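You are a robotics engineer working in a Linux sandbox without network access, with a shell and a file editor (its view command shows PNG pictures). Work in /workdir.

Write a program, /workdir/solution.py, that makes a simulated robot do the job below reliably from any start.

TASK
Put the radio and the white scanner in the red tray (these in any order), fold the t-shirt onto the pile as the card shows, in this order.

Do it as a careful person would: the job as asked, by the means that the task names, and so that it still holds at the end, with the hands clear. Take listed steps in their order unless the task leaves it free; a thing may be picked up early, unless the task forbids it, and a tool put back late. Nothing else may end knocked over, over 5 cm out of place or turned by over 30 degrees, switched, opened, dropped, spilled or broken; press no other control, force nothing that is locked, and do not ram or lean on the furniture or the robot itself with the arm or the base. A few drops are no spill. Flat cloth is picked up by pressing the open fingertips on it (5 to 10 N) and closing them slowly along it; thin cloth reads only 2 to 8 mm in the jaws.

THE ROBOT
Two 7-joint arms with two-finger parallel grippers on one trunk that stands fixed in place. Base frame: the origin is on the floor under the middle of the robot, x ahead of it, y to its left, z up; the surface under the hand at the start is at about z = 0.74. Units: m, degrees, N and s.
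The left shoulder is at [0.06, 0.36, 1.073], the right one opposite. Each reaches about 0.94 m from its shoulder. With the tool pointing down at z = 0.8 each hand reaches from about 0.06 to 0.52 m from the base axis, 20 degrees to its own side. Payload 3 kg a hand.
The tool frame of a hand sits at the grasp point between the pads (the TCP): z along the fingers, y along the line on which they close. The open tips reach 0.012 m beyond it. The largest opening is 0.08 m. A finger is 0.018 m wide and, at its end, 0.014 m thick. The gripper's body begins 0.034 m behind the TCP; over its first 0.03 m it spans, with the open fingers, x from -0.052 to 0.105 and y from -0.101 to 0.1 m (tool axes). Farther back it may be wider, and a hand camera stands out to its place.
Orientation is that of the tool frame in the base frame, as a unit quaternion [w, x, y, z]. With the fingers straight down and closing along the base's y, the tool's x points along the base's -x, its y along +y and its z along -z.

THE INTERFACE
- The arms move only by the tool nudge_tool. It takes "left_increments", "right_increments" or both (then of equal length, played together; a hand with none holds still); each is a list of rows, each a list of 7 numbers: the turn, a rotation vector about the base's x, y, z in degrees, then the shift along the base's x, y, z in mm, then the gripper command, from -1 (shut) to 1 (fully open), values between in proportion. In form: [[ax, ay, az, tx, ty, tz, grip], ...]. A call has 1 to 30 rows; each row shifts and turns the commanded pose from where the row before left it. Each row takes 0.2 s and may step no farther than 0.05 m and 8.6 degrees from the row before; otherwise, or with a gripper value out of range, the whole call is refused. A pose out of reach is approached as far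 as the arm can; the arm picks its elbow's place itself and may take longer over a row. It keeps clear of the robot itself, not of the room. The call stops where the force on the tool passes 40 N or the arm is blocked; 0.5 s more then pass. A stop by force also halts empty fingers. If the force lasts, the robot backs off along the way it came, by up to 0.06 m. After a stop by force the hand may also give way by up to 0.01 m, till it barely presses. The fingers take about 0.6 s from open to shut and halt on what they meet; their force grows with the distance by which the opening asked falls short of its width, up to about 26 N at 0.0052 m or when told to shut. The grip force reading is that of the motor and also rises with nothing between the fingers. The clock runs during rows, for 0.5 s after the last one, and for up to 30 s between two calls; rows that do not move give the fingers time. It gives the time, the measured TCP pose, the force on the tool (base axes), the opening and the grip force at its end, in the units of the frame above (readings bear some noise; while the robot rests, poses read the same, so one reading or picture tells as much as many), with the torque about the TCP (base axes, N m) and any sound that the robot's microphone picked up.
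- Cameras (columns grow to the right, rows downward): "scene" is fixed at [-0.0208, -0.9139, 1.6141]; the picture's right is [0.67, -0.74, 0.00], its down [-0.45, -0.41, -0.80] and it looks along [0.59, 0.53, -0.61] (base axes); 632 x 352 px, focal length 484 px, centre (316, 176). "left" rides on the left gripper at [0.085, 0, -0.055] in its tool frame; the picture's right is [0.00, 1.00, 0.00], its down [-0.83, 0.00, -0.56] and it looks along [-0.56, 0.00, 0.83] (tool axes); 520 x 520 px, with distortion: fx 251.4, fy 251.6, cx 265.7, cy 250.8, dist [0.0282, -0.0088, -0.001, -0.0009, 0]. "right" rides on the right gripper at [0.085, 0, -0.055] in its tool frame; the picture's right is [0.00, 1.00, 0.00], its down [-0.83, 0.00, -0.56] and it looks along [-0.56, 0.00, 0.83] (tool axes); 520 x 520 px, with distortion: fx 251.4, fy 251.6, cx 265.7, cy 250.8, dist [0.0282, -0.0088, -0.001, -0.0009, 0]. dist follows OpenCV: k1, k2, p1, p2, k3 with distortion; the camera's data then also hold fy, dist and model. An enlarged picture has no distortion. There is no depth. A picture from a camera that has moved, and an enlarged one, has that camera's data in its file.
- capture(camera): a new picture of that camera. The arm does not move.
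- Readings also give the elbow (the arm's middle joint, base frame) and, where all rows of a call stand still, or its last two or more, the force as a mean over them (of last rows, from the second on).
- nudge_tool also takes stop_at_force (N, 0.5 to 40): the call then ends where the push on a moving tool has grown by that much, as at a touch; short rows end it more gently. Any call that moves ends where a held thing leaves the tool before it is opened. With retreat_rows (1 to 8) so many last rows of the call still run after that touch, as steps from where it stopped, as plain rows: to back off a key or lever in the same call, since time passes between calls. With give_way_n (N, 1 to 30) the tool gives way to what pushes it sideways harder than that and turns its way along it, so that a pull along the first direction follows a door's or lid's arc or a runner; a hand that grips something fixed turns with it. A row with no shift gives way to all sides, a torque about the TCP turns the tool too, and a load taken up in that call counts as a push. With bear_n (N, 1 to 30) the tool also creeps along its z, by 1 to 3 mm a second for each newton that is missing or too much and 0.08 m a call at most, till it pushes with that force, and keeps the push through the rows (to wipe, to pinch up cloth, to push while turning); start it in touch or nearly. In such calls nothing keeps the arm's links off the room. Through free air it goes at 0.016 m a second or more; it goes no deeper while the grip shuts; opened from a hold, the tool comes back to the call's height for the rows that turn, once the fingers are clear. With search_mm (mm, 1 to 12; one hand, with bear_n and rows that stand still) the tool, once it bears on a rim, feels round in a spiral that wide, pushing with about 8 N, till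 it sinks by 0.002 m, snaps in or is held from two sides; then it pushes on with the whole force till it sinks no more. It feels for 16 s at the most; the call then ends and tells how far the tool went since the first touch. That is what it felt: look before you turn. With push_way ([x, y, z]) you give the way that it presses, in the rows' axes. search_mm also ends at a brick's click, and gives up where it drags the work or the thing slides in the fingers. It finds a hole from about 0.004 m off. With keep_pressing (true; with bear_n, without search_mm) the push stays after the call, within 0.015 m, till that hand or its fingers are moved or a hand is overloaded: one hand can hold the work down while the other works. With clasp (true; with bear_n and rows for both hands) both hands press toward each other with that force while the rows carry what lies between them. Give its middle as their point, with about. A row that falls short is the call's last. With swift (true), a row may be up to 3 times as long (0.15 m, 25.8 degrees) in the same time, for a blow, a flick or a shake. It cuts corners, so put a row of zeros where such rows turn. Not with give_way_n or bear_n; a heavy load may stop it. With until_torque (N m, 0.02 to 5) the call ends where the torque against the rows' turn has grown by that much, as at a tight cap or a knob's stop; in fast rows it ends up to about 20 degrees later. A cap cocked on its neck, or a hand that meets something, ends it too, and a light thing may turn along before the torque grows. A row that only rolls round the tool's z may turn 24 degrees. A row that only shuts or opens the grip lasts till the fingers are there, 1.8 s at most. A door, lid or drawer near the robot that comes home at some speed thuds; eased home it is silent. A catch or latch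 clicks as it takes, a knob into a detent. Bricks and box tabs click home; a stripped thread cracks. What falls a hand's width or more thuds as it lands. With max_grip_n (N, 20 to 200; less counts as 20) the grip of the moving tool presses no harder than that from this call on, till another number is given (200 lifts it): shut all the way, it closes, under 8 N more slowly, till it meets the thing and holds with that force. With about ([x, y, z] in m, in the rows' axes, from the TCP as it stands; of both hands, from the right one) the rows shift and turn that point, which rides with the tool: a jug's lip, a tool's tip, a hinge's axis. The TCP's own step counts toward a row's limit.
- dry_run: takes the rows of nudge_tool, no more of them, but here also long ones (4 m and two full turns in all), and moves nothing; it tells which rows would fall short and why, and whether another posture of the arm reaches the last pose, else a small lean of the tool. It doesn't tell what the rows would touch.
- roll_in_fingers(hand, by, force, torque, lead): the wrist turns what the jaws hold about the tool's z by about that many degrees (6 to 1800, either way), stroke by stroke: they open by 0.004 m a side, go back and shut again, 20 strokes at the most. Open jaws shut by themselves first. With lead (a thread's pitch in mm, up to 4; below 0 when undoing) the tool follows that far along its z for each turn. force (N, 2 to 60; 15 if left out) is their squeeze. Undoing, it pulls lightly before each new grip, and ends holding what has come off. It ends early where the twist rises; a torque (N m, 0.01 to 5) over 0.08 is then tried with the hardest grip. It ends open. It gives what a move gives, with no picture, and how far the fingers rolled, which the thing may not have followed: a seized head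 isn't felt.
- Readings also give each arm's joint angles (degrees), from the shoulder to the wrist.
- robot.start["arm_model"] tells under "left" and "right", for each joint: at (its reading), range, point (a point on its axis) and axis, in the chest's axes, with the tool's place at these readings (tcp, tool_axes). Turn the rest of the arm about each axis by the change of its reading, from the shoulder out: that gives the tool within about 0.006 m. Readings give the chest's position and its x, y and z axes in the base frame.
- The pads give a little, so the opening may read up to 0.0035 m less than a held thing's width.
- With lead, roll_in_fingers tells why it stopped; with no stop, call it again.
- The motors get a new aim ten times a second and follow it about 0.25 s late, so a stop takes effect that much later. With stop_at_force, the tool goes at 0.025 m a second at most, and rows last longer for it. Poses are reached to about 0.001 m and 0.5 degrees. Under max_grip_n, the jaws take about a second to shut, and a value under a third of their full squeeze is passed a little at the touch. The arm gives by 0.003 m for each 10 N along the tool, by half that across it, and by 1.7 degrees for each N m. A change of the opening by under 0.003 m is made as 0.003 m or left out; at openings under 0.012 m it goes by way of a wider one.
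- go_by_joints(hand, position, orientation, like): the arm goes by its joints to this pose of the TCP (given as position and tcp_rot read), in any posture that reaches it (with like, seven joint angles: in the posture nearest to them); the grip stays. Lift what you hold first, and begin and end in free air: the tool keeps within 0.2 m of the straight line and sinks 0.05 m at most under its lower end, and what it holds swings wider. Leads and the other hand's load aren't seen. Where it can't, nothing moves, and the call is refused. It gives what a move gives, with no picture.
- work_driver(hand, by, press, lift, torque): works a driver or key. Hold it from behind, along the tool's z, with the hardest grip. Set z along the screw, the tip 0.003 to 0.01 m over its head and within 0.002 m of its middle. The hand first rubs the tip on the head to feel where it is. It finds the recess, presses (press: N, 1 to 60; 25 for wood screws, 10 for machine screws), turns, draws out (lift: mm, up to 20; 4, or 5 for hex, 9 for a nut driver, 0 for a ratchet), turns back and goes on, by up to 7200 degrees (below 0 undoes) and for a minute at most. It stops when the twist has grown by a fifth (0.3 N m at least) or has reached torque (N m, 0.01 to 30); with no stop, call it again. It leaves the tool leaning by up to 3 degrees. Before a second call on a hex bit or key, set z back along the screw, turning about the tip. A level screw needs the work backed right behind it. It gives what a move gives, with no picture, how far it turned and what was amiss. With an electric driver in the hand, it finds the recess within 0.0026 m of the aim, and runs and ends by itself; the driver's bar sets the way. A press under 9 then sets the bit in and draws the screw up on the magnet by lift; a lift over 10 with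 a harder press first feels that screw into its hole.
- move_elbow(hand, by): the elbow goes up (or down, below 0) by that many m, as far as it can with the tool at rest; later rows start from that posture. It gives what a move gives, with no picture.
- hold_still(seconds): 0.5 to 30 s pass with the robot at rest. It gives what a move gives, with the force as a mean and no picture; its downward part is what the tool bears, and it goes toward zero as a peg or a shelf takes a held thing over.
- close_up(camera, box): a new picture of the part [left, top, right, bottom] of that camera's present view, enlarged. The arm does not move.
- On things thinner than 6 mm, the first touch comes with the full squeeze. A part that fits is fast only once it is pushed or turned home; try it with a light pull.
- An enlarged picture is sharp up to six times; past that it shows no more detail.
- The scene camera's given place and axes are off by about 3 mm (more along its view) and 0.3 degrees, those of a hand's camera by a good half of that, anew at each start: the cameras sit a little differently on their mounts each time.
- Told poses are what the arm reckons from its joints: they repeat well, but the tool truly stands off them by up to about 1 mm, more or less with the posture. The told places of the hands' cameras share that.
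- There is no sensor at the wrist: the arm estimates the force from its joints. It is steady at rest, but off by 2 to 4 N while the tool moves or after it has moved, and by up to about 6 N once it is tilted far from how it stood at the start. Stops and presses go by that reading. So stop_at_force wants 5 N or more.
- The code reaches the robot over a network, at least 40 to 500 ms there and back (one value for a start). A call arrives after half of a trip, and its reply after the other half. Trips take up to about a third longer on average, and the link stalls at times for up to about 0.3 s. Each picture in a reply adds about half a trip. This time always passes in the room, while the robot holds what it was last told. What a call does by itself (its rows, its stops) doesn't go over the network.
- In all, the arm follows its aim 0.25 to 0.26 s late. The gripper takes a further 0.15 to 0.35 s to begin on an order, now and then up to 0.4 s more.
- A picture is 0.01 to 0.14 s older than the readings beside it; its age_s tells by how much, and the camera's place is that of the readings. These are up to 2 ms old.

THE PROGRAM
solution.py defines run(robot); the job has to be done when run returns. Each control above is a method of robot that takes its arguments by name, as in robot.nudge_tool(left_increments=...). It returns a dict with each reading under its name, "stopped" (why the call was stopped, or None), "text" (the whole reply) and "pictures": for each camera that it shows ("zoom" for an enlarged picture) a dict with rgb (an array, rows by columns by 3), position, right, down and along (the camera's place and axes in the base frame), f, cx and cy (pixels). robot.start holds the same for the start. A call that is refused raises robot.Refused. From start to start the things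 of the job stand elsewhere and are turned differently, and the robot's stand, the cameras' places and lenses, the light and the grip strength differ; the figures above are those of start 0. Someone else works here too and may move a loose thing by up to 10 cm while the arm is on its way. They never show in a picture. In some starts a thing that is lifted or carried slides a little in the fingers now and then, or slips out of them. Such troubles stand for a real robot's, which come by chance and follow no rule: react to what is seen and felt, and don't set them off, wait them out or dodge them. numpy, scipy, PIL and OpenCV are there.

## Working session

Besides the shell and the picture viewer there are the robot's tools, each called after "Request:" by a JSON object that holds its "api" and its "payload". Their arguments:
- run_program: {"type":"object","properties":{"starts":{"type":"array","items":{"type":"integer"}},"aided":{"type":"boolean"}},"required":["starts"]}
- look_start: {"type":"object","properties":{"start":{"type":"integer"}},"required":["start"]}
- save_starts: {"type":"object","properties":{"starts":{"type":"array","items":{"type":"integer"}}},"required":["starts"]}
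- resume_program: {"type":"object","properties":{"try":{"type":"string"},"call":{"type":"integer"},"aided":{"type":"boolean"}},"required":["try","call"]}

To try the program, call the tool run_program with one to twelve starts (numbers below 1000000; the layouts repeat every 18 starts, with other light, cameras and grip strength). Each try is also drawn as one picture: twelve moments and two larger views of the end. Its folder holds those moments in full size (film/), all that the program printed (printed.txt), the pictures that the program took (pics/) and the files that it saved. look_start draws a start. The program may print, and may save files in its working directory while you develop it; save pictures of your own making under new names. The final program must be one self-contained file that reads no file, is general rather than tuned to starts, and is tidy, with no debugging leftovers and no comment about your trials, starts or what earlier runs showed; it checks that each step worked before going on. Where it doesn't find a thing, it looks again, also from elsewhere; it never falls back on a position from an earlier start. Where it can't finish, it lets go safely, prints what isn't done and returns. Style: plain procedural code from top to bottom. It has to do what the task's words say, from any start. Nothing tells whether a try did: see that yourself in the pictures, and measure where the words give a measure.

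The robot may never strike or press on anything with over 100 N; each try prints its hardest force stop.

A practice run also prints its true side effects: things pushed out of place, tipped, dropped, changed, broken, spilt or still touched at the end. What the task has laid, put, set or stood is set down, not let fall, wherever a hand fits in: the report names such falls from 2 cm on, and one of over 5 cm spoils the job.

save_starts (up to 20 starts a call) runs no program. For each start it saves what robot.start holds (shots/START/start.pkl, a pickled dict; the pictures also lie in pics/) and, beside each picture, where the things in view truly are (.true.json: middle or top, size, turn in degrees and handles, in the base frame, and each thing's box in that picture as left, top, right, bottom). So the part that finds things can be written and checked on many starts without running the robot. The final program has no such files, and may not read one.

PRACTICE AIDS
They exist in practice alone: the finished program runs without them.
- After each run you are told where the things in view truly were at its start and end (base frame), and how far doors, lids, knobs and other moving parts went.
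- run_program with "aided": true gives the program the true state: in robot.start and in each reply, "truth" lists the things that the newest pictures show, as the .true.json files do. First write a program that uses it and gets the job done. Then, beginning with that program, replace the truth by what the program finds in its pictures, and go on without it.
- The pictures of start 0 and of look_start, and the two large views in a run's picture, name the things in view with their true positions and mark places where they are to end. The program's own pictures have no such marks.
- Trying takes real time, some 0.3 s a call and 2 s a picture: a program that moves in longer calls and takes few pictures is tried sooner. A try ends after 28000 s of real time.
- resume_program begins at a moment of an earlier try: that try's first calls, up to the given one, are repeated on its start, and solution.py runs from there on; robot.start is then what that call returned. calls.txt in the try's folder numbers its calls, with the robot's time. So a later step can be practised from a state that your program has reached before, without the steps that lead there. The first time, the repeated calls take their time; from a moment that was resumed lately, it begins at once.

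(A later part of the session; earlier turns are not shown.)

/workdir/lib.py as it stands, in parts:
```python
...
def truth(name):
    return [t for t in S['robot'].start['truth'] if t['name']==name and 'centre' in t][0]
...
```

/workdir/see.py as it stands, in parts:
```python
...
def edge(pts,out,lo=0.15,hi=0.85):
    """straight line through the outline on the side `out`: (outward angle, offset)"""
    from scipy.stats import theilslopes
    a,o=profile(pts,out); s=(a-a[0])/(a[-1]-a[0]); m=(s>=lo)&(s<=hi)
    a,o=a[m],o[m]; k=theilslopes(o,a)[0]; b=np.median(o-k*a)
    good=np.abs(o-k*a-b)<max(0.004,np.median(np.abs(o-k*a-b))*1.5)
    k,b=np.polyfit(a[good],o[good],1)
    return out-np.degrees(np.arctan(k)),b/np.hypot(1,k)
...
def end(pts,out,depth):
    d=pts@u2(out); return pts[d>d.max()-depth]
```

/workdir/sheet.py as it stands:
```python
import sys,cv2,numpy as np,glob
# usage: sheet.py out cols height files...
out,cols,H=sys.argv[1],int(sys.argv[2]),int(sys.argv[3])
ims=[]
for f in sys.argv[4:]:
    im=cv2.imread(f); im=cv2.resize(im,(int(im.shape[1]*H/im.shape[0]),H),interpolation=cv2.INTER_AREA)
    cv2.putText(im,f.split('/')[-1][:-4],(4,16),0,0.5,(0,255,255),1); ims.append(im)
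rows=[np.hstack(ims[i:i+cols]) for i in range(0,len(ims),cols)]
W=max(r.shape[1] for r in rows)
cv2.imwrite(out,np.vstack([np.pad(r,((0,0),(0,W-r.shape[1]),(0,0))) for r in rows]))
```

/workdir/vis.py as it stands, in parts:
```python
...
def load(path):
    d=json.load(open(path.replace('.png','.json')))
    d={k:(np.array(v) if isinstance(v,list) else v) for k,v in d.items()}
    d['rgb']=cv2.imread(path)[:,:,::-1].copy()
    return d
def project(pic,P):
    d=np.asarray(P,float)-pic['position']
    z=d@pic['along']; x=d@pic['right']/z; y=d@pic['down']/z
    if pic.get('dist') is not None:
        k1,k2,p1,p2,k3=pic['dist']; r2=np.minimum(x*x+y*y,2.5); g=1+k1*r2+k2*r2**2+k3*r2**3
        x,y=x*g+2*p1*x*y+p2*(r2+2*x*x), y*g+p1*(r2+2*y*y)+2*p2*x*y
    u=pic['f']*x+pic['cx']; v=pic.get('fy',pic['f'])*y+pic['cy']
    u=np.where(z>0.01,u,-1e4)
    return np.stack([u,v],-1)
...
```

View /workdir/tmp/a.png

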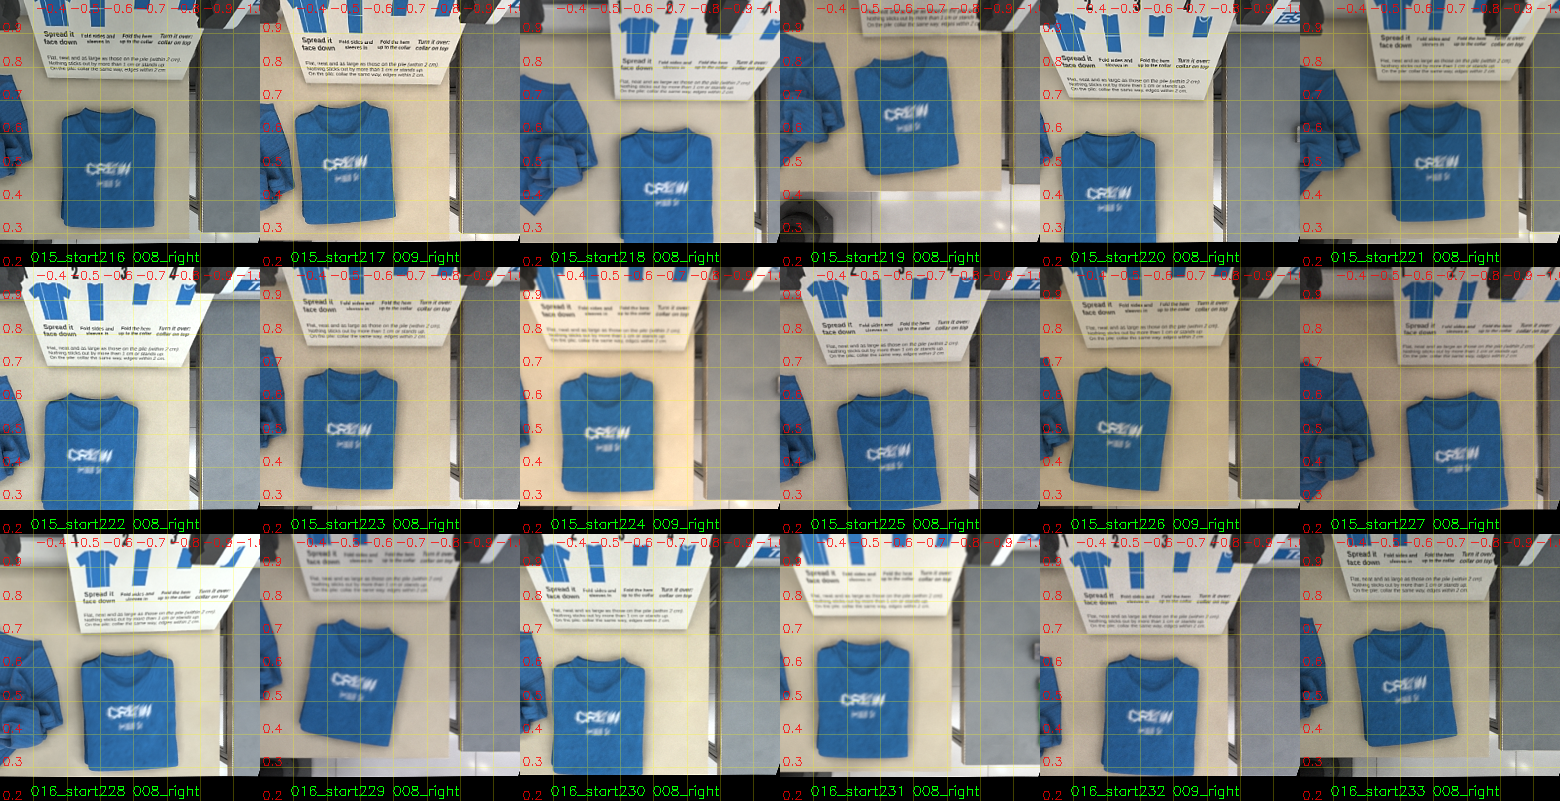

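```bash
cd /workdir
for k in 0 18 54 72 144 162; do echo == $k; python - <<E
import ast
for l in open('runs/011_start$k/truth.txt'):
    t,d=l.split(' ',1); d=ast.literal_eval(d)
    print(t,'top',d['top_z'],'cz',d['centre'][2],'own',d['own_corners'],'neck',d['neck'])
E
done 2>&1 | cut -c1-170 | awk '/==/{n=0} {n++; if(n==1||(n>=3&&n<=8))print}'; python sheet.py tmp/a.png 3 500 $(ls runs/011_start18/pics/*_left.png | tail -1) runs/011_start54/pics/*095_right.png $(ls runs/011_start54/pics/*_scene.png | tail -1)
```

```text
== 0
74.0 top 0.786 cz 0.746 own [[0.352, 0.261, 0.754], [0.635, 0.247, 0.765], [0.663, -0.31, 0.769], [0.241, -0.252, 0.709]] neck [0.582, -0.374, 0.742]
99.0 top 0.778 cz 0.749 own [[0.543, 0.253, 0.762], [0.62, 0.245, 0.763], [0.661, -0.309, 0.765], [0.487, -0.289, 0.764]] neck [0.572, -0.375, 0.742]
122.6 top 0.98 cz 0.782 own [[0.545, 0.024, 0.937], [0.614, 0.067, 0.953], [0.666, -0.093, 0.759], [0.494, -0.07, 0.763]] neck [0.57, -0.166, 0.742]
138.7 top 0.794 cz 0.755 own [[0.51, -0.116, 0.759], [0.634, -0.125, 0.76], [0.669, -0.094, 0.75], [0.493, -0.069, 0.758]] neck [0.57, -0.166, 0.742]
153.2 top 0.794 cz 0.755 own [[0.51, -0.116, 0.759], [0.634, -0.125, 0.76], [0.669, -0.094, 0.75], [0.493, -0.069, 0.758]] neck [0.57, -0.166, 0.742]
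== 18
64.7 top 0.783 cz 0.746 own [[0.342, 0.248, 0.754], [0.641, 0.246, 0.761], [0.66, -0.317, 0.769], [0.244, -0.266, 0.705]] neck [0.58, -0.375, 0.742]
90.5 top 0.781 cz 0.749 own [[0.558, 0.242, 0.76], [0.624, 0.244, 0.761], [0.658, -0.317, 0.768], [0.482, -0.304, 0.761]] neck [0.574, -0.378, 0.742]
112.4 top 0.972 cz 0.784 own [[0.556, 0.033, 0.961], [0.625, 0.063, 0.964], [0.653, -0.091, 0.754], [0.481, -0.082, 0.763]] neck [0.561, -0.175, 0.742]
129.4 top 0.788 cz 0.753 own [[0.552, -0.184, 0.743], [0.631, -0.19, 0.76], [0.652, -0.093, 0.749], [0.481, -0.088, 0.757]] neck [0.561, -0.175, 0.742]
143.0 top 0.788 cz 0.753 own [[0.552, -0.184, 0.743], [0.631, -0.19, 0.76], [0.652, -0.093, 0.749], [0.481, -0.088, 0.757]] neck [0.561, -0.175, 0.742]
== 54
63.6 top 0.779 cz 0.746 own [[0.346, 0.257, 0.749], [0.633, 0.249, 0.757], [0.66, -0.311, 0.762], [0.244, -0.256, 0.71]] neck [0.584, -0.371, 0.742]
86.3 top 0.779 cz 0.749 own [[0.551, 0.248, 0.76], [0.619, 0.247, 0.757], [0.656, -0.31, 0.761], [0.484, -0.298, 0.761]] neck [0.572, -0.374, 0.742]
112.7 top 0.974 cz 0.783 own [[0.547, 0.041, 0.956], [0.626, 0.077, 0.954], [0.661, -0.087, 0.753], [0.49, -0.074, 0.761]] neck [0.572, -0.162, 0.742]
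126.0 top 0.793 cz 0.755 own [[0.542, -0.149, 0.746], [0.621, -0.184, 0.752], [0.658, -0.093, 0.75], [0.49, -0.071, 0.756]] neck [0.572, -0.162, 0.742]
138.1 top 0.793 cz 0.755 own [[0.542, -0.149, 0.746], [0.621, -0.184, 0.752], [0.658, -0.093, 0.75], [0.49, -0.071, 0.756]] neck [0.572, -0.162, 0.742]
153.4 top 0.794 cz 0.754 own [[0.536, -0.143, 0.747], [0.627, -0.175, 0.753], [0.658, -0.091, 0.75], [0.489, -0.066, 0.754]] neck [0.572, -0.162, 0.742]
== 72
67.2 top 0.784 cz 0.747 own [[0.358, 0.257, 0.755], [0.629, 0.248, 0.763], [0.658, -0.312, 0.774], [0.244, -0.261, 0.72]] neck [0.58, -0.354, 0.742]
96.9 top 0.788 cz 0.751 own [[0.552, 0.248, 0.76], [0.617, 0.246, 0.762], [0.658, -0.313, 0.769], [0.492, -0.291, 0.763]] neck [0.579, -0.359, 0.742]
119.5 top 0.975 cz 0.784 own [[0.56, 0.046, 0.955], [0.611, 0.076, 0.964], [0.662, -0.09, 0.751], [0.496, -0.077, 0.761]] neck [0.574, -0.167, 0.742]
133.1 top 0.789 cz 0.754 own [[0.541, -0.125, 0.746], [0.623, -0.138, 0.746], [0.662, -0.09, 0.749], [0.496, -0.078, 0.756]] neck [0.574, -0.167, 0.742]
147.8 top 0.789 cz 0.754 own [[0.541, -0.125, 0.746], [0.623, -0.138, 0.746], [0.662, -0.09, 0.749], [0.496, -0.078, 0.756]] neck [0.574, -0.167, 0.742]
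== 144
66.1 top 0.778 cz 0.746 own [[0.355, 0.256, 0.752], [0.646, 0.248, 0.756], [0.66, -0.315, 0.764], [0.243, -0.253, 0.714]] neck [0.585, -0.379, 0.742]
87.8 top 0.777 cz 0.749 own [[0.554, 0.247, 0.756], [0.637, 0.248, 0.756], [0.657, -0.313, 0.762], [0.491, -0.3, 0.759]] neck [0.574, -0.38, 0.742]
112.1 top 0.983 cz 0.785 own [[0.562, 0.057, 0.964], [0.646, 0.043, 0.979], [0.66, -0.085, 0.755], [0.494, -0.077, 0.759]] neck [0.571, -0.167, 0.742]
123.6 top 0.788 cz 0.753 own [[0.558, -0.185, 0.75], [0.643, -0.185, 0.765], [0.66, -0.087, 0.75], [0.493, -0.085, 0.752]] neck [0.571, -0.167, 0.742]
137.0 top 0.788 cz 0.753 own [[0.558, -0.185, 0.75], [0.643, -0.185, 0.765], [0.66, -0.087, 0.75], [0.493, -0.085, 0.752]] neck [0.571, -0.167, 0.742]
149.9 top 0.789 cz 0.753 own [[0.557, -0.183, 0.749], [0.643, -0.184, 0.764], [0.659, -0.086, 0.75], [0.492, -0.084, 0.753]] neck [0.571, -0.167, 0.742]
== 162
63.2 top 0.788 cz 0.746 own [[0.349, 0.248, 0.753], [0.645, 0.249, 0.764], [0.65, -0.289, 0.785], [0.241, -0.258, 0.712]] neck [0.585, -0.376, 0.742]
86.8 top 0.785 cz 0.748 own [[0.548, 0.243, 0.75], [0.626, 0.247, 0.761], [0.647, -0.282, 0.773], [0.489, -0.299, 0.763]] neck [0.575, -0.377, 0.742]
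107.5 top 0.977 cz 0.782 own [[0.539, 0.034, 0.957], [0.624, 0.056, 0.965], [0.653, -0.062, 0.771], [0.491, -0.078, 0.761]] neck [0.57, -0.166, 0.742]
118.5 top 0.795 cz 0.753 own [[0.538, -0.127, 0.747], [0.632, -0.13, 0.756], [0.651, -0.064, 0.762], [0.491, -0.08, 0.756]] neck [0.57, -0.166, 0.742]
132.3 top 0.795 cz 0.753 own [[0.538, -0.127, 0.747], [0.632, -0.13, 0.756], [0.651, -0.064, 0.762], [0.491, -0.08, 0.756]] neck [0.57, -0.166, 0.742]
147.1 top 0.794 cz 0.753 own [[0.538, -0.127, 0.747], [0.632, -0.129, 0.757], [0.652, -0.063, 0.762], [0.491, -0.08, 0.757]] neck [0.57, -0.166, 0.742]
```

View /workdir/tmp/a.png

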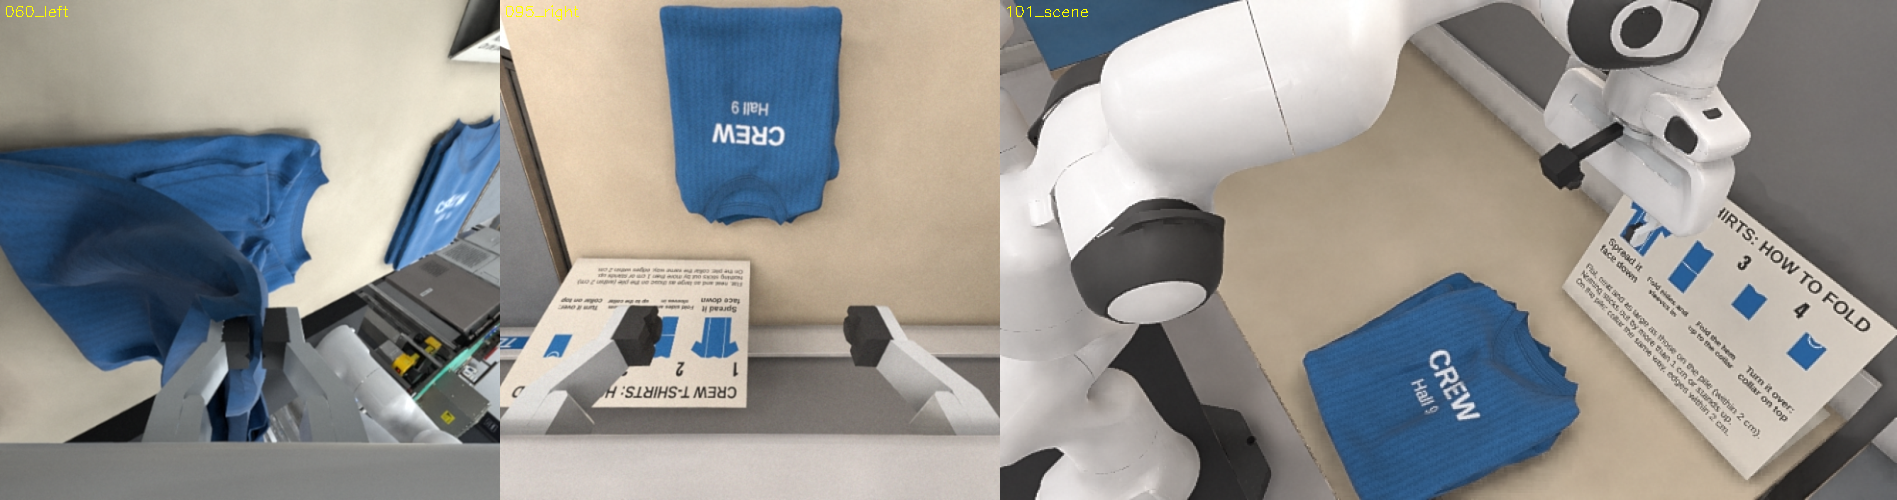

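```bash
cd /workdir; mkdir -p src; cat > src/a_head.py <<'E'
"""Put the radio and the scanner in the red tray, then fold the t-shirt onto its pile.

The shirt is spread face down across the table, its sides are folded in and its hem
is folded up. Turning it over takes both hands and the left one cannot reach the
pile, so the pile is slid nearer for that step and then slid back to its place.

Lengths are in metres and angles in degrees, in the base frame.
"""

from collections import namedtuple

import cv2
import numpy as np
from scipy.spatial.transform import Rotation
from scipy.stats import theilslopes

TABLE = 0.74
PILE_TOP = TABLE + 0.039
SHOULDER = {"left": np.array([0.06, 0.36]), "right": np.array([0.06, -0.36])}
ASIDE = {"left": np.array([0.45, 0.45]), "right": np.array([0.5, -0.5])}
EASY_POSTURE = [0, 0, 0, 100, 0, 60, 0]
OPEN = 0.08

# Length, width and height of the two loose things, without the radio's aerial.
SIZE = {"radio": (0.08, 0.048, 0.026), "scanner": (0.076, 0.042, 0.022)}

# The shirt is held by a hem corner and by the sleeve on the same side. These are the
# distances of the two holds from its middle line, and from each other along it.
HEM_HOLD_OUT = 0.223
SLEEVE_HOLD_OUT = 0.275
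HOLDS_APART = 0.55
BODY_WIDTH = 0.48
SHIRT_LENGTH = 0.675

# Both hands can work on a folded shirt that ends within these limits.
FOLD_MAX_X = 0.722
FOLD_MAX_Y = 0.14

# Pictures are resampled onto this grid, as if taken from straight above.
CELL = 0.002
GRID = np.stack(np.meshgrid(np.arange(0.1, 1.15, CELL), np.arange(-1.1, 0.75, CELL),
                            indexing="ij"), -1)

Box = namedtuple("Box", "middle yaw length width")
Line = namedtuple("Line", "outward offset")
Corner = namedtuple("Corner", "tip ahead behind")

now = {}  # the robot, its latest readings and the opening last asked of each hand


class Failed(Exception):
    """A step did not work and cannot be tried again."""


# ---------------------------------------------------------------- geometry

def heading(angle):
    return np.array([np.cos(np.radians(angle)), np.sin(np.radians(angle))])


def bearing(vector):
    return np.degrees(np.arctan2(vector[1], vector[0]))


def length(vector):
    return float(np.linalg.norm(vector))


def nearest_turn(angle, wanted, period=180):
    """The angle, give or take whole periods, that is nearest to the wanted one."""
    return wanted + (angle - wanted + period / 2) % period - period / 2


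def meet(first, second, first_inset=0.0, second_inset=0.0):
    """The point that lies so far inside each of two edges."""
    return np.linalg.solve([heading(first.outward), heading(second.outward)],
                           [first.offset - first_inset, second.offset - second_inset])


def contains(box, points, margin=0.0):
    offset = points - box.middle
    return ((np.abs(offset @ heading(box.yaw)) < box.length / 2 + margin)
            & (np.abs(offset @ heading(box.yaw + 90)) < box.width / 2 + margin))


E
cat > src/b_see.py <<'E'
# ---------------------------------------------------------------- seeing

def top_view(picture, z):
    """A hand camera's picture on the grid at height z, and which cells it shows."""
    rays = np.dstack([GRID, np.full(GRID.shape[:2], z)]) - picture["position"]
    depth = np.maximum(rays @ picture["along"], 1e-3)
    x, y = rays @ picture["right"] / depth, rays @ picture["down"] / depth
    k1, k2, p1, p2, k3 = picture["dist"]
    r2 = np.minimum(x * x + y * y, 2.5)
    gain = 1 + k1 * r2 + k2 * r2 ** 2 + k3 * r2 ** 3
    x, y = (x * gain + 2 * p1 * x * y + p2 * (r2 + 2 * x * x),
            y * gain + 2 * p2 * x * y + p1 * (r2 + 2 * y * y))
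    column = (picture["f"] * x + picture["cx"]).astype(np.float32)
    row = (picture["fy"] * y + picture["cy"]).astype(np.float32)
    rgb = np.asarray(picture["rgb"], np.float32)
    view = cv2.remap(rgb, column, row, cv2.INTER_LINEAR, borderMode=cv2.BORDER_REPLICATE)
    clear_of_fingers = (y < 0.21) | ((np.abs(x) < 0.25) & (y < 0.65))
    shown = (column > 0) & (column < rgb.shape[1] - 1) & (row > 0) & clear_of_fingers
    return cv2.GaussianBlur(view, (0, 0), 0.8), shown


def excess(view, channel, other):
    return (view[..., channel] - view[..., other]) / (view[..., channel] + view[..., other] + 10)


def is_blue(view):
    return excess(view, 2, 0) > 0.17


def is_red(view):
    return (excess(view, 0, 1) > 0.3) & (excess(view, 1, 2) < 0.2)


def patches(mask, least_area, smooth=3):
    """The connected parts of a mask, without specks, thin spurs and holes."""
    outlines = cv2.findContours(mask.astype(np.uint8), cv2.RETR_EXTERNAL, cv2.CHAIN_APPROX_NONE)[0]
    filled = cv2.drawContours(np.zeros(mask.shape, np.uint8), outlines, -1, 1, cv2.FILLED)
    filled = cv2.morphologyEx(filled, cv2.MORPH_OPEN, np.ones((smooth, smooth), np.uint8))
    count, labels, stats, _ = cv2.connectedComponentsWithStats(filled)
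    return [labels == i for i in range(1, count)
            if stats[i, cv2.CC_STAT_AREA] * CELL ** 2 > least_area]


def seen_whole(patch, shown):
    return not (cv2.dilate(patch.astype(np.uint8), np.ones((5, 5), np.uint8)) & ~shown).any()


def box_around(patch):
    middle, (a, b), angle = cv2.minAreaRect(GRID[patch].astype(np.float32))
    yaw = nearest_turn(angle if a > b else angle + 90, 0)
    return Box(np.array(middle), yaw, max(a, b) + CELL / 2, min(a, b) + CELL / 2)


def outline_side(points, outward):
    """The outermost points on one side, as distances across and along that direction."""
    across = np.floor(points @ heading(outward + 90) / (2 * CELL)).astype(int)
    bins, which = np.unique(across, return_inverse=True)
    outermost = np.full(len(bins), -np.inf)
    np.maximum.at(outermost, which, points @ heading(outward))
    return (bins + 0.5) * 2 * CELL, outermost + CELL / 2


def edge(points, outward, skip=0.15):
    """The straight line through one side of a patch, skipping that share at each end."""
    across, out = outline_side(points, outward)
    keep = slice(int(len(out) * skip), int(len(out) * (1 - skip)))
    across, out = across[keep], out[keep]
    slope = theilslopes(out, across)[0]
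    miss = np.abs(out - slope * across - np.median(out - slope * across))
    good = miss < max(0.004, 1.5 * np.median(miss))
    slope, offset = np.polyfit(across[good], out[good], 1)
    return Line(outward - np.degrees(np.arctan(slope)), offset / np.hypot(1, slope))


def end_part(points, outward, depth):
    out = points @ heading(outward)
    return points[out > out.max() - depth]


def corner(patch, outward):
    """The outermost corner of a patch and the directions of its two sides, or None.

    The side called ahead is the one that follows the corner anticlockwise."""
    cells = max(cv2.findContours(patch.astype(np.uint8), cv2.RETR_EXTERNAL,
                                 cv2.CHAIN_APPROX_NONE)[0], key=len)[:, 0]
    outline = GRID[cells[:, 1], cells[:, 0]]
    outline = np.roll(outline, -np.argmax(outline @ heading(outward)), axis=0)
    sides = []
    for run_of_cells in (outline[1:60], outline[:-60:-1]):
        reach = np.linalg.norm(run_of_cells - outline[0], axis=1)
        points = run_of_cells[(reach > 0.015) & (reach < 0.09)]
        middle = points.mean(0)
        _, spread, axes = np.linalg.svd(points - middle, full_matrices=False)
        if spread[1] > 0.2 * spread[0]:
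            return None
        sides.append((middle, axes[0] * np.sign(axes[0] @ (middle - outline[0]))))
    (start, ahead), (other_start, behind) = sides
    if abs(ahead @ behind) > 0.6:
        return None
    tip = start + ahead * np.linalg.solve(np.array([ahead, -behind]).T, other_start - start)[0]
    return Corner(tip, ahead, behind)


def find_table_edge(picture):
    """The x of the table's front edge: the strongest step in colour across the view."""
    view, shown = top_view(picture, TABLE)
    step = np.abs(view[6:] - view[:-6]).sum(-1)
    both = shown[6:] & shown[:-6]
    x = GRID[3:-3, 0, 0]
    strength = np.array([np.median(s[b]) if b.sum() > 150 and at < 0.55 else 0
                         for s, b, at in zip(step, both, x)])
    peak = np.abs(x - x[strength.argmax()]) < 0.011
    return np.average(x[peak], weights=strength[peak]) if strength.max() > 15 else None


def find_tray(picture):
    view, shown = top_view(picture, TABLE + 0.025)
    for patch in patches(is_red(view) & shown, 0.02):
        box = box_around(patch)
        if seen_whole(patch, shown) and box.length < 0.32:
            return box
    return None


def find_thing(picture, name):
    """The radio is the dark block of its size on the table, the scanner the white one."""
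    long, wide, high = SIZE[name]
    view, shown = top_view(picture, TABLE + 0.6 * high)
    shown &= GRID[..., 0] > now["table_edge"]
    coloured = is_blue(view) | is_red(view)
    plain = shown & ~coloured
    if not plain.any():
        return None
    ground = np.where(plain, view[..., 2], np.median(view[plain][:, 2]))
    light = view[..., 2] / np.maximum(cv2.medianBlur(ground.astype(np.uint8), 91), 1)
    orange = excess(view, 1, 2) > 0.25
    mask = (light < 0.55) & ~orange if name == "radio" else (light > 1.13) | orange
    mask = cv2.morphologyEx((mask & plain).astype(np.uint8), cv2.MORPH_CLOSE, np.ones((5, 5)))
    boxes = [box_around(p) for p in patches(mask, 0.4 * long * wide, 9) if seen_whole(p, shown)]
    misfit = [abs(box.length - long) + abs(box.width - wide) for box in boxes]
    return boxes[np.argmin(misfit)] if boxes and min(misfit) < 0.045 else None


def find_pile(picture, z=PILE_TOP - 0.007):
    """The rightmost blue rectangle; its length reaches from the fold to the collar's tips."""
    view, shown = top_view(picture, z)
    for patch in sorted(patches(is_blue(view) & shown, 0.06), key=lambda p: GRID[p][:, 1].mean()):
        points, box = GRID[patch], box_around(patch)
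        if not seen_whole(patch, shown) or len(points) * CELL ** 2 < 0.8 * box.length * box.width:
            continue
        yaw = np.mean([edge(points, box.yaw + side).outward - side for side in (90, 180, 270)])
        left, near, right = (edge(points, yaw + side) for side in (90, 180, 270))
        long = (points @ heading(yaw)).max() - meet(near, left) @ heading(yaw)
        ends = meet(near, left, long / 2), meet(near, right, long / 2)
        return Box(np.mean(ends, 0), yaw, long, length(ends[0] - ends[1]))
    return None


def find_shirt(picture, pile, z=TABLE + 0.003):
    """The largest blue patch beside the pile, if all of it is in view."""
    view, shown = top_view(picture, z)
    beside = (GRID - pile.middle) @ heading(pile.yaw + 90) > pile.width / 2 + 0.012
    found = patches(is_blue(view) & shown & beside, 0.06)
    patch = max(found, key=np.sum) if found else None
    return patch if found and seen_whole(patch, shown) else None


E
cat > tmp/t.py <<'E'
import sys,glob,json; sys.path.insert(0,'.')
from vis import load
exec(open('src/a_head.py').read()+open('src/b_see.py').read())
import time
for k in range(216,234):
    d=glob.glob(f'runs/01[56]_start{k}')[0]
    T={t['name']:t for t in json.load(open(d+'/truth0.json')) if 'centre' in t}
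    L=load(sorted(glob.glob(d+'/pics/*_left.png'))[-1]); R=[load(f) for f in sorted(glob.glob(d+'/pics/*_right.png'))]
    t0=time.time()
    xe=now['table_edge']=find_table_edge(L); tr=find_tray(L); c=np.array(T['red tray']['centre'][:2])
    s='%d xe %+.3f tray %s %.1f %.3f %.3f'%(k-216,xe-c[0]+0.245,((tr.middle-c)*1000).round(),tr.yaw,tr.length,tr.width)
    for n,m in (('radio','radio'),('scanner','white scanner')):
        b=find_thing(L,n); y=T[m]['yaw']
        if b is None: s+=' %s NONE'%n; continue
        e=b.middle-T[m]['centre'][:2]
        s+=' | %s %3.0f %3.0f %5.1f %.3f %.3f'%(n[0],e@heading(y)*1000,e@heading(y+90)*1000,nearest_turn(b.yaw-y,0),b.length,b.width)
    pile=find_pile(R[2])
    if pile is None: s+=' nopile'; pile=Box(np.array([c[0],c[1]-0.95]),0,0.35,0.275)
    p=find_shirt(R[1],pile)
    if p is None: s+=' noshirt'
    else:
        Ht,Tt=(np.array(T['blue t-shirt']['own_corners'][i][:2]) for i in (1,2)); a=bearing(Tt-Ht)-33.6
        pS=Tt+0.056*heading(a)-0.054*heading(a+90); pH=Ht+0.03*heading(a+45)+0.017*heading(a-45)
        A=corner(p,90); B=corner(p,180)
        for C,q in ((A,pS),(B,pH)):
            s+=' | None' if C is None else ' | %4.0f %4.0f %s'%(bearing(C.ahead)-a,bearing(C.behind)-a,(np.linalg.solve(np.array([C.ahead,C.behind]).T,q-C.tip)*1000).round())
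    print(s,'%.1fs'%(time.time()-t0))
E
python tmp/t.py
```

```text
0 xe -0.086 tray [-2. -0.] 0.0 0.237 0.149 | r  -1   0  -1.3 0.091 0.051 | s   0   3  -1.0 0.073 0.043 | -138  -34 [ 17. 108.] |  -45   45 [18. 31.] 0.3s
1 xe -0.089 tray [-1. -2.] 0.0 0.239 0.149 | r -10  -0   1.0 0.083 0.049 | s  -3  -4  -1.3 0.081 0.043 | -137  -34 [ 15. 108.] |  -45   45 [18. 34.] 0.2s
2 xe -0.039 tray [-1.  1.] 0.0 0.239 0.147 | r -12  -1  -0.2 0.085 0.054 | s  -0  -7   0.0 0.076 0.041 nopile | -139  -33 [ 15. 107.] |  -45   45 [18. 28.] 0.2s
3 xe -0.238 tray [-3. -1.] 0.0 0.239 0.147 | r  -4  -3  -0.1 0.093 0.057 | s   1  -4   0.6 0.078 0.041 | -139  -33 [ 13. 100.] |  -45   45 [12. 31.] 0.2s
4 xe -0.036 tray [ 1. -4.] 0.0 0.239 0.153 | r -11   1   1.0 0.079 0.053 | s   4   1   1.4 0.076 0.043 nopile | -137  -34 [ 19. 108.] |  -45   45 [18. 30.] 0.2s
5 xe -0.086 tray [ 1. -1.] 0.0 0.239 0.151 | r -10   4  -3.0 0.081 0.053 | s  -1  -5  -0.6 0.077 0.043 | -138  -35 [ 13. 105.] |  -45   45 [16. 27.] 0.2s
6 xe -0.037 tray [-1. -0.] 0.0 0.239 0.149 | r  -4  -1  -0.5 0.090 0.051 | s  -1   1   1.1 0.076 0.044 nopile | -137  -33 [ 14. 104.] |  -45   45 [13. 31.] 0.2s
7 xe -0.085 tray [-0.  0.] 0.0 0.237 0.149 | r  -4   4   1.6 0.088 0.057 | s  -0  -0   1.4 0.076 0.044 | -138  -33 [ 18. 102.] |  -45   45 [13. 29.] 0.2s
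8 xe -0.084 tray [-0. -2.] 0.0 0.237 0.153 | r -10   3   3.0 0.077 0.051 | s  -0  -2   0.0 0.077 0.043 | -137  -34 [ 16. 104.] |  -45   45 [15. 28.] 0.3s
9 xe -0.040 tray [-3. -1.] 0.0 0.239 0.151 | r  -7   1   0.4 0.094 0.054 | s  -2   7  -0.2 0.075 0.041 nopile | -137  -33 [ 15. 103.] |  -46   44 [13. 30.] 0.2s
10 xe -0.088 tray [-3. -5.] 0.0 0.239 0.151 | r  -6   1   0.8 0.093 0.050 | s  -7   1   1.0 0.075 0.043 | -137  -34 [ 11. 104.] |  -46   44 [14. 30.] 0.3s
11 xe -0.045 tray [-8.  3.] 0.0 0.237 0.147 | r   0  -4  -0.4 0.087 0.063 | s   4   8   0.0 0.076 0.041 nopile | -137  -32 [ 15. 104.] |  -45   45 [13. 29.] 0.2s
12 xe -0.036 tray [-0. -0.] 0.0 0.241 0.149 | r  -5  -1   0.3 0.095 0.051 | s   3  -2  -1.0 0.076 0.041 | -138  -33 [ 14. 105.] |  -46   44 [17. 30.] 0.2s
13 xe -0.136 tray [ 1. -3.] 0.0 0.239 0.151 | r  -6   4   0.1 0.085 0.058 | s   4  -3  -1.1 0.077 0.044 | -138  -35 [ 14. 103.] |  -45   45 [15. 31.] 0.2s
14 xe -0.034 tray [ 3. -1.] 0.0 0.239 0.151 | r  -1  -1   1.2 0.095 0.050 | s  -1  -4  -1.0 0.076 0.043 nopile | -137  -33 [ 16. 103.] |  -45   45 [13. 27.] 0.2s
15 xe -0.087 tray [ 1. -3.] 0.0 0.239 0.151 | r  -8  -3  -0.3 0.087 0.059 | s  -4   2  -0.8 0.077 0.044 | -136  -36 [ 14. 104.] |  -45   45 [13. 25.] 0.2s
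16 xe -0.036 tray [-2. -2.] 0.0 0.237 0.149 | r  -2  -1  -0.3 0.095 0.048 | s   2  -2   0.4 0.076 0.043 nopile | -136  -33 [ 15. 112.] |  -45   45 [21. 33.] 0.2s
17 xe -0.141 tray [-3.  1.] 0.0 0.239 0.151 | r  -9   3  -0.7 0.086 0.054 | s  -2   3  -0.3 0.077 0.049 | -137  -34 [ 13. 105.] |  -45   45 [15. 33.] 0.2s
```

```bash
cd /workdir && ls && cat src/a_head.py && cat src/b_see.py
```

```text
exp.py
exp011.py
lib.py
osheet.py
pics
runs
see.py
sheet.py
shots
solution.py
src
stage.py
start0
tmp
vis.py
"""Put the radio and the scanner in the red tray, then fold the t-shirt onto its pile.

The shirt is spread face down across the table, its sides are folded in and its hem
is folded up. Turning it over takes both hands and the left one cannot reach the
pile, so the pile is slid nearer for that step and then slid back to its place.

Lengths are in metres and angles in degrees, in the base frame.
"""

from collections import namedtuple

import cv2
import numpy as np
from scipy.spatial.transform import Rotation
from scipy.stats import theilslopes

TABLE = 0.74
PILE_TOP = TABLE + 0.039
SHOULDER = {"left": np.array([0.06, 0.36]), "right": np.array([0.06, -0.36])}
ASIDE = {"left": np.array([0.45, 0.45]), "right": np.array([0.5, -0.5])}
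EASY_POSTURE = [0, 0, 0, 100, 0, 60, 0]
OPEN = 0.08

# Length, width and height of the two loose things, without the radio's aerial.
SIZE = {"radio": (0.08, 0.048, 0.026), "scanner": (0.076, 0.042, 0.022)}

# The shirt is held by a hem corner and by the sleeve on the same side. These are the
# distances of the two holds from its middle line, and from each other along it.
HEM_HOLD_OUT = 0.223
SLEEVE_HOLD_OUT = 0.275
HOLDS_APART = 0.55
BODY_WIDTH = 0.48
SHIRT_LENGTH = 0.675

# Both hands can work on a folded shirt that ends within these limits.
FOLD_MAX_X = 0.722
FOLD_MAX_Y = 0.14

# Pictures are resampled onto this grid, as if taken from straight above.
CELL = 0.002
GRID = np.stack(np.meshgrid(np.arange(0.1, 1.15, CELL), np.arange(-1.1, 0.75, CELL),
                            indexing="ij"), -1)

Box = namedtuple("Box", "middle yaw length width")
Line = namedtuple("Line", "outward offset")
Corner = namedtuple("Corner", "tip ahead behind")

now = {}  # the robot, its latest readings and the opening last asked of each hand


class Failed(Exception):
    """A step did not work and cannot be tried again."""


# ---------------------------------------------------------------- geometry

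def heading(angle):
    return np.array([np.cos(np.radians(angle)), np.sin(np.radians(angle))])


def bearing(vector):
    return np.degrees(np.arctan2(vector[1], vector[0]))


def length(vector):
    return float(np.linalg.norm(vector))


def nearest_turn(angle, wanted, period=180):
    """The angle, give or take whole periods, that is nearest to the wanted one."""
    return wanted + (angle - wanted + period / 2) % period - period / 2


def meet(first, second, first_inset=0.0, second_inset=0.0):
    """The point that lies so far inside each of two edges."""
    return np.linalg.solve([heading(first.outward), heading(second.outward)],
                           [first.offset - first_inset, second.offset - second_inset])


def contains(box, points, margin=0.0):
    offset = points - box.middle
    return ((np.abs(offset @ heading(box.yaw)) < box.length / 2 + margin)
            & (np.abs(offset @ heading(box.yaw + 90)) < box.width / 2 + margin))


# ---------------------------------------------------------------- seeing

def top_view(picture, z):
    """A hand camera's picture on the grid at height z, and which cells it shows."""
    rays = np.dstack([GRID, np.full(GRID.shape[:2], z)]) - picture["position"]
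    depth = np.maximum(rays @ picture["along"], 1e-3)
    x, y = rays @ picture["right"] / depth, rays @ picture["down"] / depth
    k1, k2, p1, p2, k3 = picture["dist"]
    r2 = np.minimum(x * x + y * y, 2.5)
    gain = 1 + k1 * r2 + k2 * r2 ** 2 + k3 * r2 ** 3
    x, y = (x * gain + 2 * p1 * x * y + p2 * (r2 + 2 * x * x),
            y * gain + 2 * p2 * x * y + p1 * (r2 + 2 * y * y))
    column = (picture["f"] * x + picture["cx"]).astype(np.float32)
    row = (picture["fy"] * y + picture["cy"]).astype(np.float32)
    rgb = np.asarray(picture["rgb"], np.float32)
    view = cv2.remap(rgb, column, row, cv2.INTER_LINEAR, borderMode=cv2.BORDER_REPLICATE)
    clear_of_fingers = (y < 0.21) | ((np.abs(x) < 0.25) & (y < 0.65))
    shown = (column > 0) & (column < rgb.shape[1] - 1) & (row > 0) & clear_of_fingers
    return cv2.GaussianBlur(view, (0, 0), 0.8), shown


def excess(view, channel, other):
    return (view[..., channel] - view[..., other]) / (view[..., channel] + view[..., other] + 10)


def is_blue(view):
    return excess(view, 2, 0) > 0.17


def is_red(view):
    return (excess(view, 0, 1) > 0.3) & (excess(view, 1, 2) < 0.2)


def patches(mask, least_area, smooth=3):
    """The connected parts of a mask, without specks, thin spurs and holes."""
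    outlines = cv2.findContours(mask.astype(np.uint8), cv2.RETR_EXTERNAL, cv2.CHAIN_APPROX_NONE)[0]
    filled = cv2.drawContours(np.zeros(mask.shape, np.uint8), outlines, -1, 1, cv2.FILLED)
    filled = cv2.morphologyEx(filled, cv2.MORPH_OPEN, np.ones((smooth, smooth), np.uint8))
    count, labels, stats, _ = cv2.connectedComponentsWithStats(filled)
    return [labels == i for i in range(1, count)
            if stats[i, cv2.CC_STAT_AREA] * CELL ** 2 > least_area]


def seen_whole(patch, shown):
    return not (cv2.dilate(patch.astype(np.uint8), np.ones((5, 5), np.uint8)) & ~shown).any()


def box_around(patch):
    middle, (a, b), angle = cv2.minAreaRect(GRID[patch].astype(np.float32))
    yaw = nearest_turn(angle if a > b else angle + 90, 0)
    return Box(np.array(middle), yaw, max(a, b) + CELL / 2, min(a, b) + CELL / 2)


def outline_side(points, outward):
    """The outermost points on one side, as distances across and along that direction."""
    across = np.floor(points @ heading(outward + 90) / (2 * CELL)).astype(int)
    bins, which = np.unique(across, return_inverse=True)
    outermost = np.full(len(bins), -np.inf)
    np.maximum.at(outermost, which, points @ heading(outward))
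    return (bins + 0.5) * 2 * CELL, outermost + CELL / 2


def edge(points, outward, skip=0.15):
    """The straight line through one side of a patch, skipping that share at each end."""
    across, out = outline_side(points, outward)
    keep = slice(int(len(out) * skip), int(len(out) * (1 - skip)))
    across, out = across[keep], out[keep]
    slope = theilslopes(out, across)[0]
    miss = np.abs(out - slope * across - np.median(out - slope * across))
    good = miss < max(0.004, 1.5 * np.median(miss))
    slope, offset = np.polyfit(across[good], out[good], 1)
    return Line(outward - np.degrees(np.arctan(slope)), offset / np.hypot(1, slope))


def end_part(points, outward, depth):
    out = points @ heading(outward)
    return points[out > out.max() - depth]


def corner(patch, outward):
    """The outermost corner of a patch and the directions of its two sides, or None.

    The side called ahead is the one that follows the corner anticlockwise."""
    cells = max(cv2.findContours(patch.astype(np.uint8), cv2.RETR_EXTERNAL,
                                 cv2.CHAIN_APPROX_NONE)[0], key=len)[:, 0]
    outline = GRID[cells[:, 1], cells[:, 0]]
    outline = np.roll(outline, -np.argmax(outline @ heading(outward)), axis=0)
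    sides = []
    for run_of_cells in (outline[1:60], outline[:-60:-1]):
        reach = np.linalg.norm(run_of_cells - outline[0], axis=1)
        points = run_of_cells[(reach > 0.015) & (reach < 0.09)]
        middle = points.mean(0)
        _, spread, axes = np.linalg.svd(points - middle, full_matrices=False)
        if spread[1] > 0.2 * spread[0]:
            return None
        sides.append((middle, axes[0] * np.sign(axes[0] @ (middle - outline[0]))))
    (start, ahead), (other_start, behind) = sides
    if abs(ahead @ behind) > 0.6:
        return None
    tip = start + ahead * np.linalg.solve(np.array([ahead, -behind]).T, other_start - start)[0]
    return Corner(tip, ahead, behind)


def find_table_edge(picture):
    """The x of the table's front edge: the strongest step in colour across the view."""
    view, shown = top_view(picture, TABLE)
    step = np.abs(view[6:] - view[:-6]).sum(-1)
    both = shown[6:] & shown[:-6]
    x = GRID[3:-3, 0, 0]
    strength = np.array([np.median(s[b]) if b.sum() > 150 and at < 0.55 else 0
                         for s, b, at in zip(step, both, x)])
    peak = np.abs(x - x[strength.argmax()]) < 0.011
    return np.average(x[peak], weights=strength[peak]) if strength.max() > 15 else None


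def find_tray(picture):
    view, shown = top_view(picture, TABLE + 0.025)
    for patch in patches(is_red(view) & shown, 0.02):
        box = box_around(patch)
        if seen_whole(patch, shown) and box.length < 0.32:
            return box
    return None


def find_thing(picture, name):
    """The radio is the dark block of its size on the table, the scanner the white one."""
    long, wide, high = SIZE[name]
    view, shown = top_view(picture, TABLE + 0.6 * high)
    shown &= GRID[..., 0] > now["table_edge"]
    coloured = is_blue(view) | is_red(view)
    plain = shown & ~coloured
    if not plain.any():
        return None
    ground = np.where(plain, view[..., 2], np.median(view[plain][:, 2]))
    light = view[..., 2] / np.maximum(cv2.medianBlur(ground.astype(np.uint8), 91), 1)
    orange = excess(view, 1, 2) > 0.25
    mask = (light < 0.55) & ~orange if name == "radio" else (light > 1.13) | orange
    mask = cv2.morphologyEx((mask & plain).astype(np.uint8), cv2.MORPH_CLOSE, np.ones((5, 5)))
    boxes = [box_around(p) for p in patches(mask, 0.4 * long * wide, 9) if seen_whole(p, shown)]
    misfit = [abs(box.length - long) + abs(box.width - wide) for box in boxes]
    return boxes[np.argmin(misfit)] if boxes and min(misfit) < 0.045 else None


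def find_pile(picture, z=PILE_TOP - 0.007):
    """The rightmost blue rectangle; its length reaches from the fold to the collar's tips."""
    view, shown = top_view(picture, z)
    for patch in sorted(patches(is_blue(view) & shown, 0.06), key=lambda p: GRID[p][:, 1].mean()):
        points, box = GRID[patch], box_around(patch)
        if not seen_whole(patch, shown) or len(points) * CELL ** 2 < 0.8 * box.length * box.width:
            continue
        yaw = np.mean([edge(points, box.yaw + side).outward - side for side in (90, 180, 270)])
        left, near, right = (edge(points, yaw + side) for side in (90, 180, 270))
        long = (points @ heading(yaw)).max() - meet(near, left) @ heading(yaw)
        ends = meet(near, left, long / 2), meet(near, right, long / 2)
        return Box(np.mean(ends, 0), yaw, long, length(ends[0] - ends[1]))
    return None


def find_shirt(picture, pile, z=TABLE + 0.003):
    """The largest blue patch beside the pile, if all of it is in view."""
    view, shown = top_view(picture, z)
    beside = (GRID - pile.middle) @ heading(pile.yaw + 90) > pile.width / 2 + 0.012
    found = patches(is_blue(view) & shown & beside, 0.06)
    patch = max(found, key=np.sum) if found else None
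    return patch if found and seen_whole(patch, shown) else None
```

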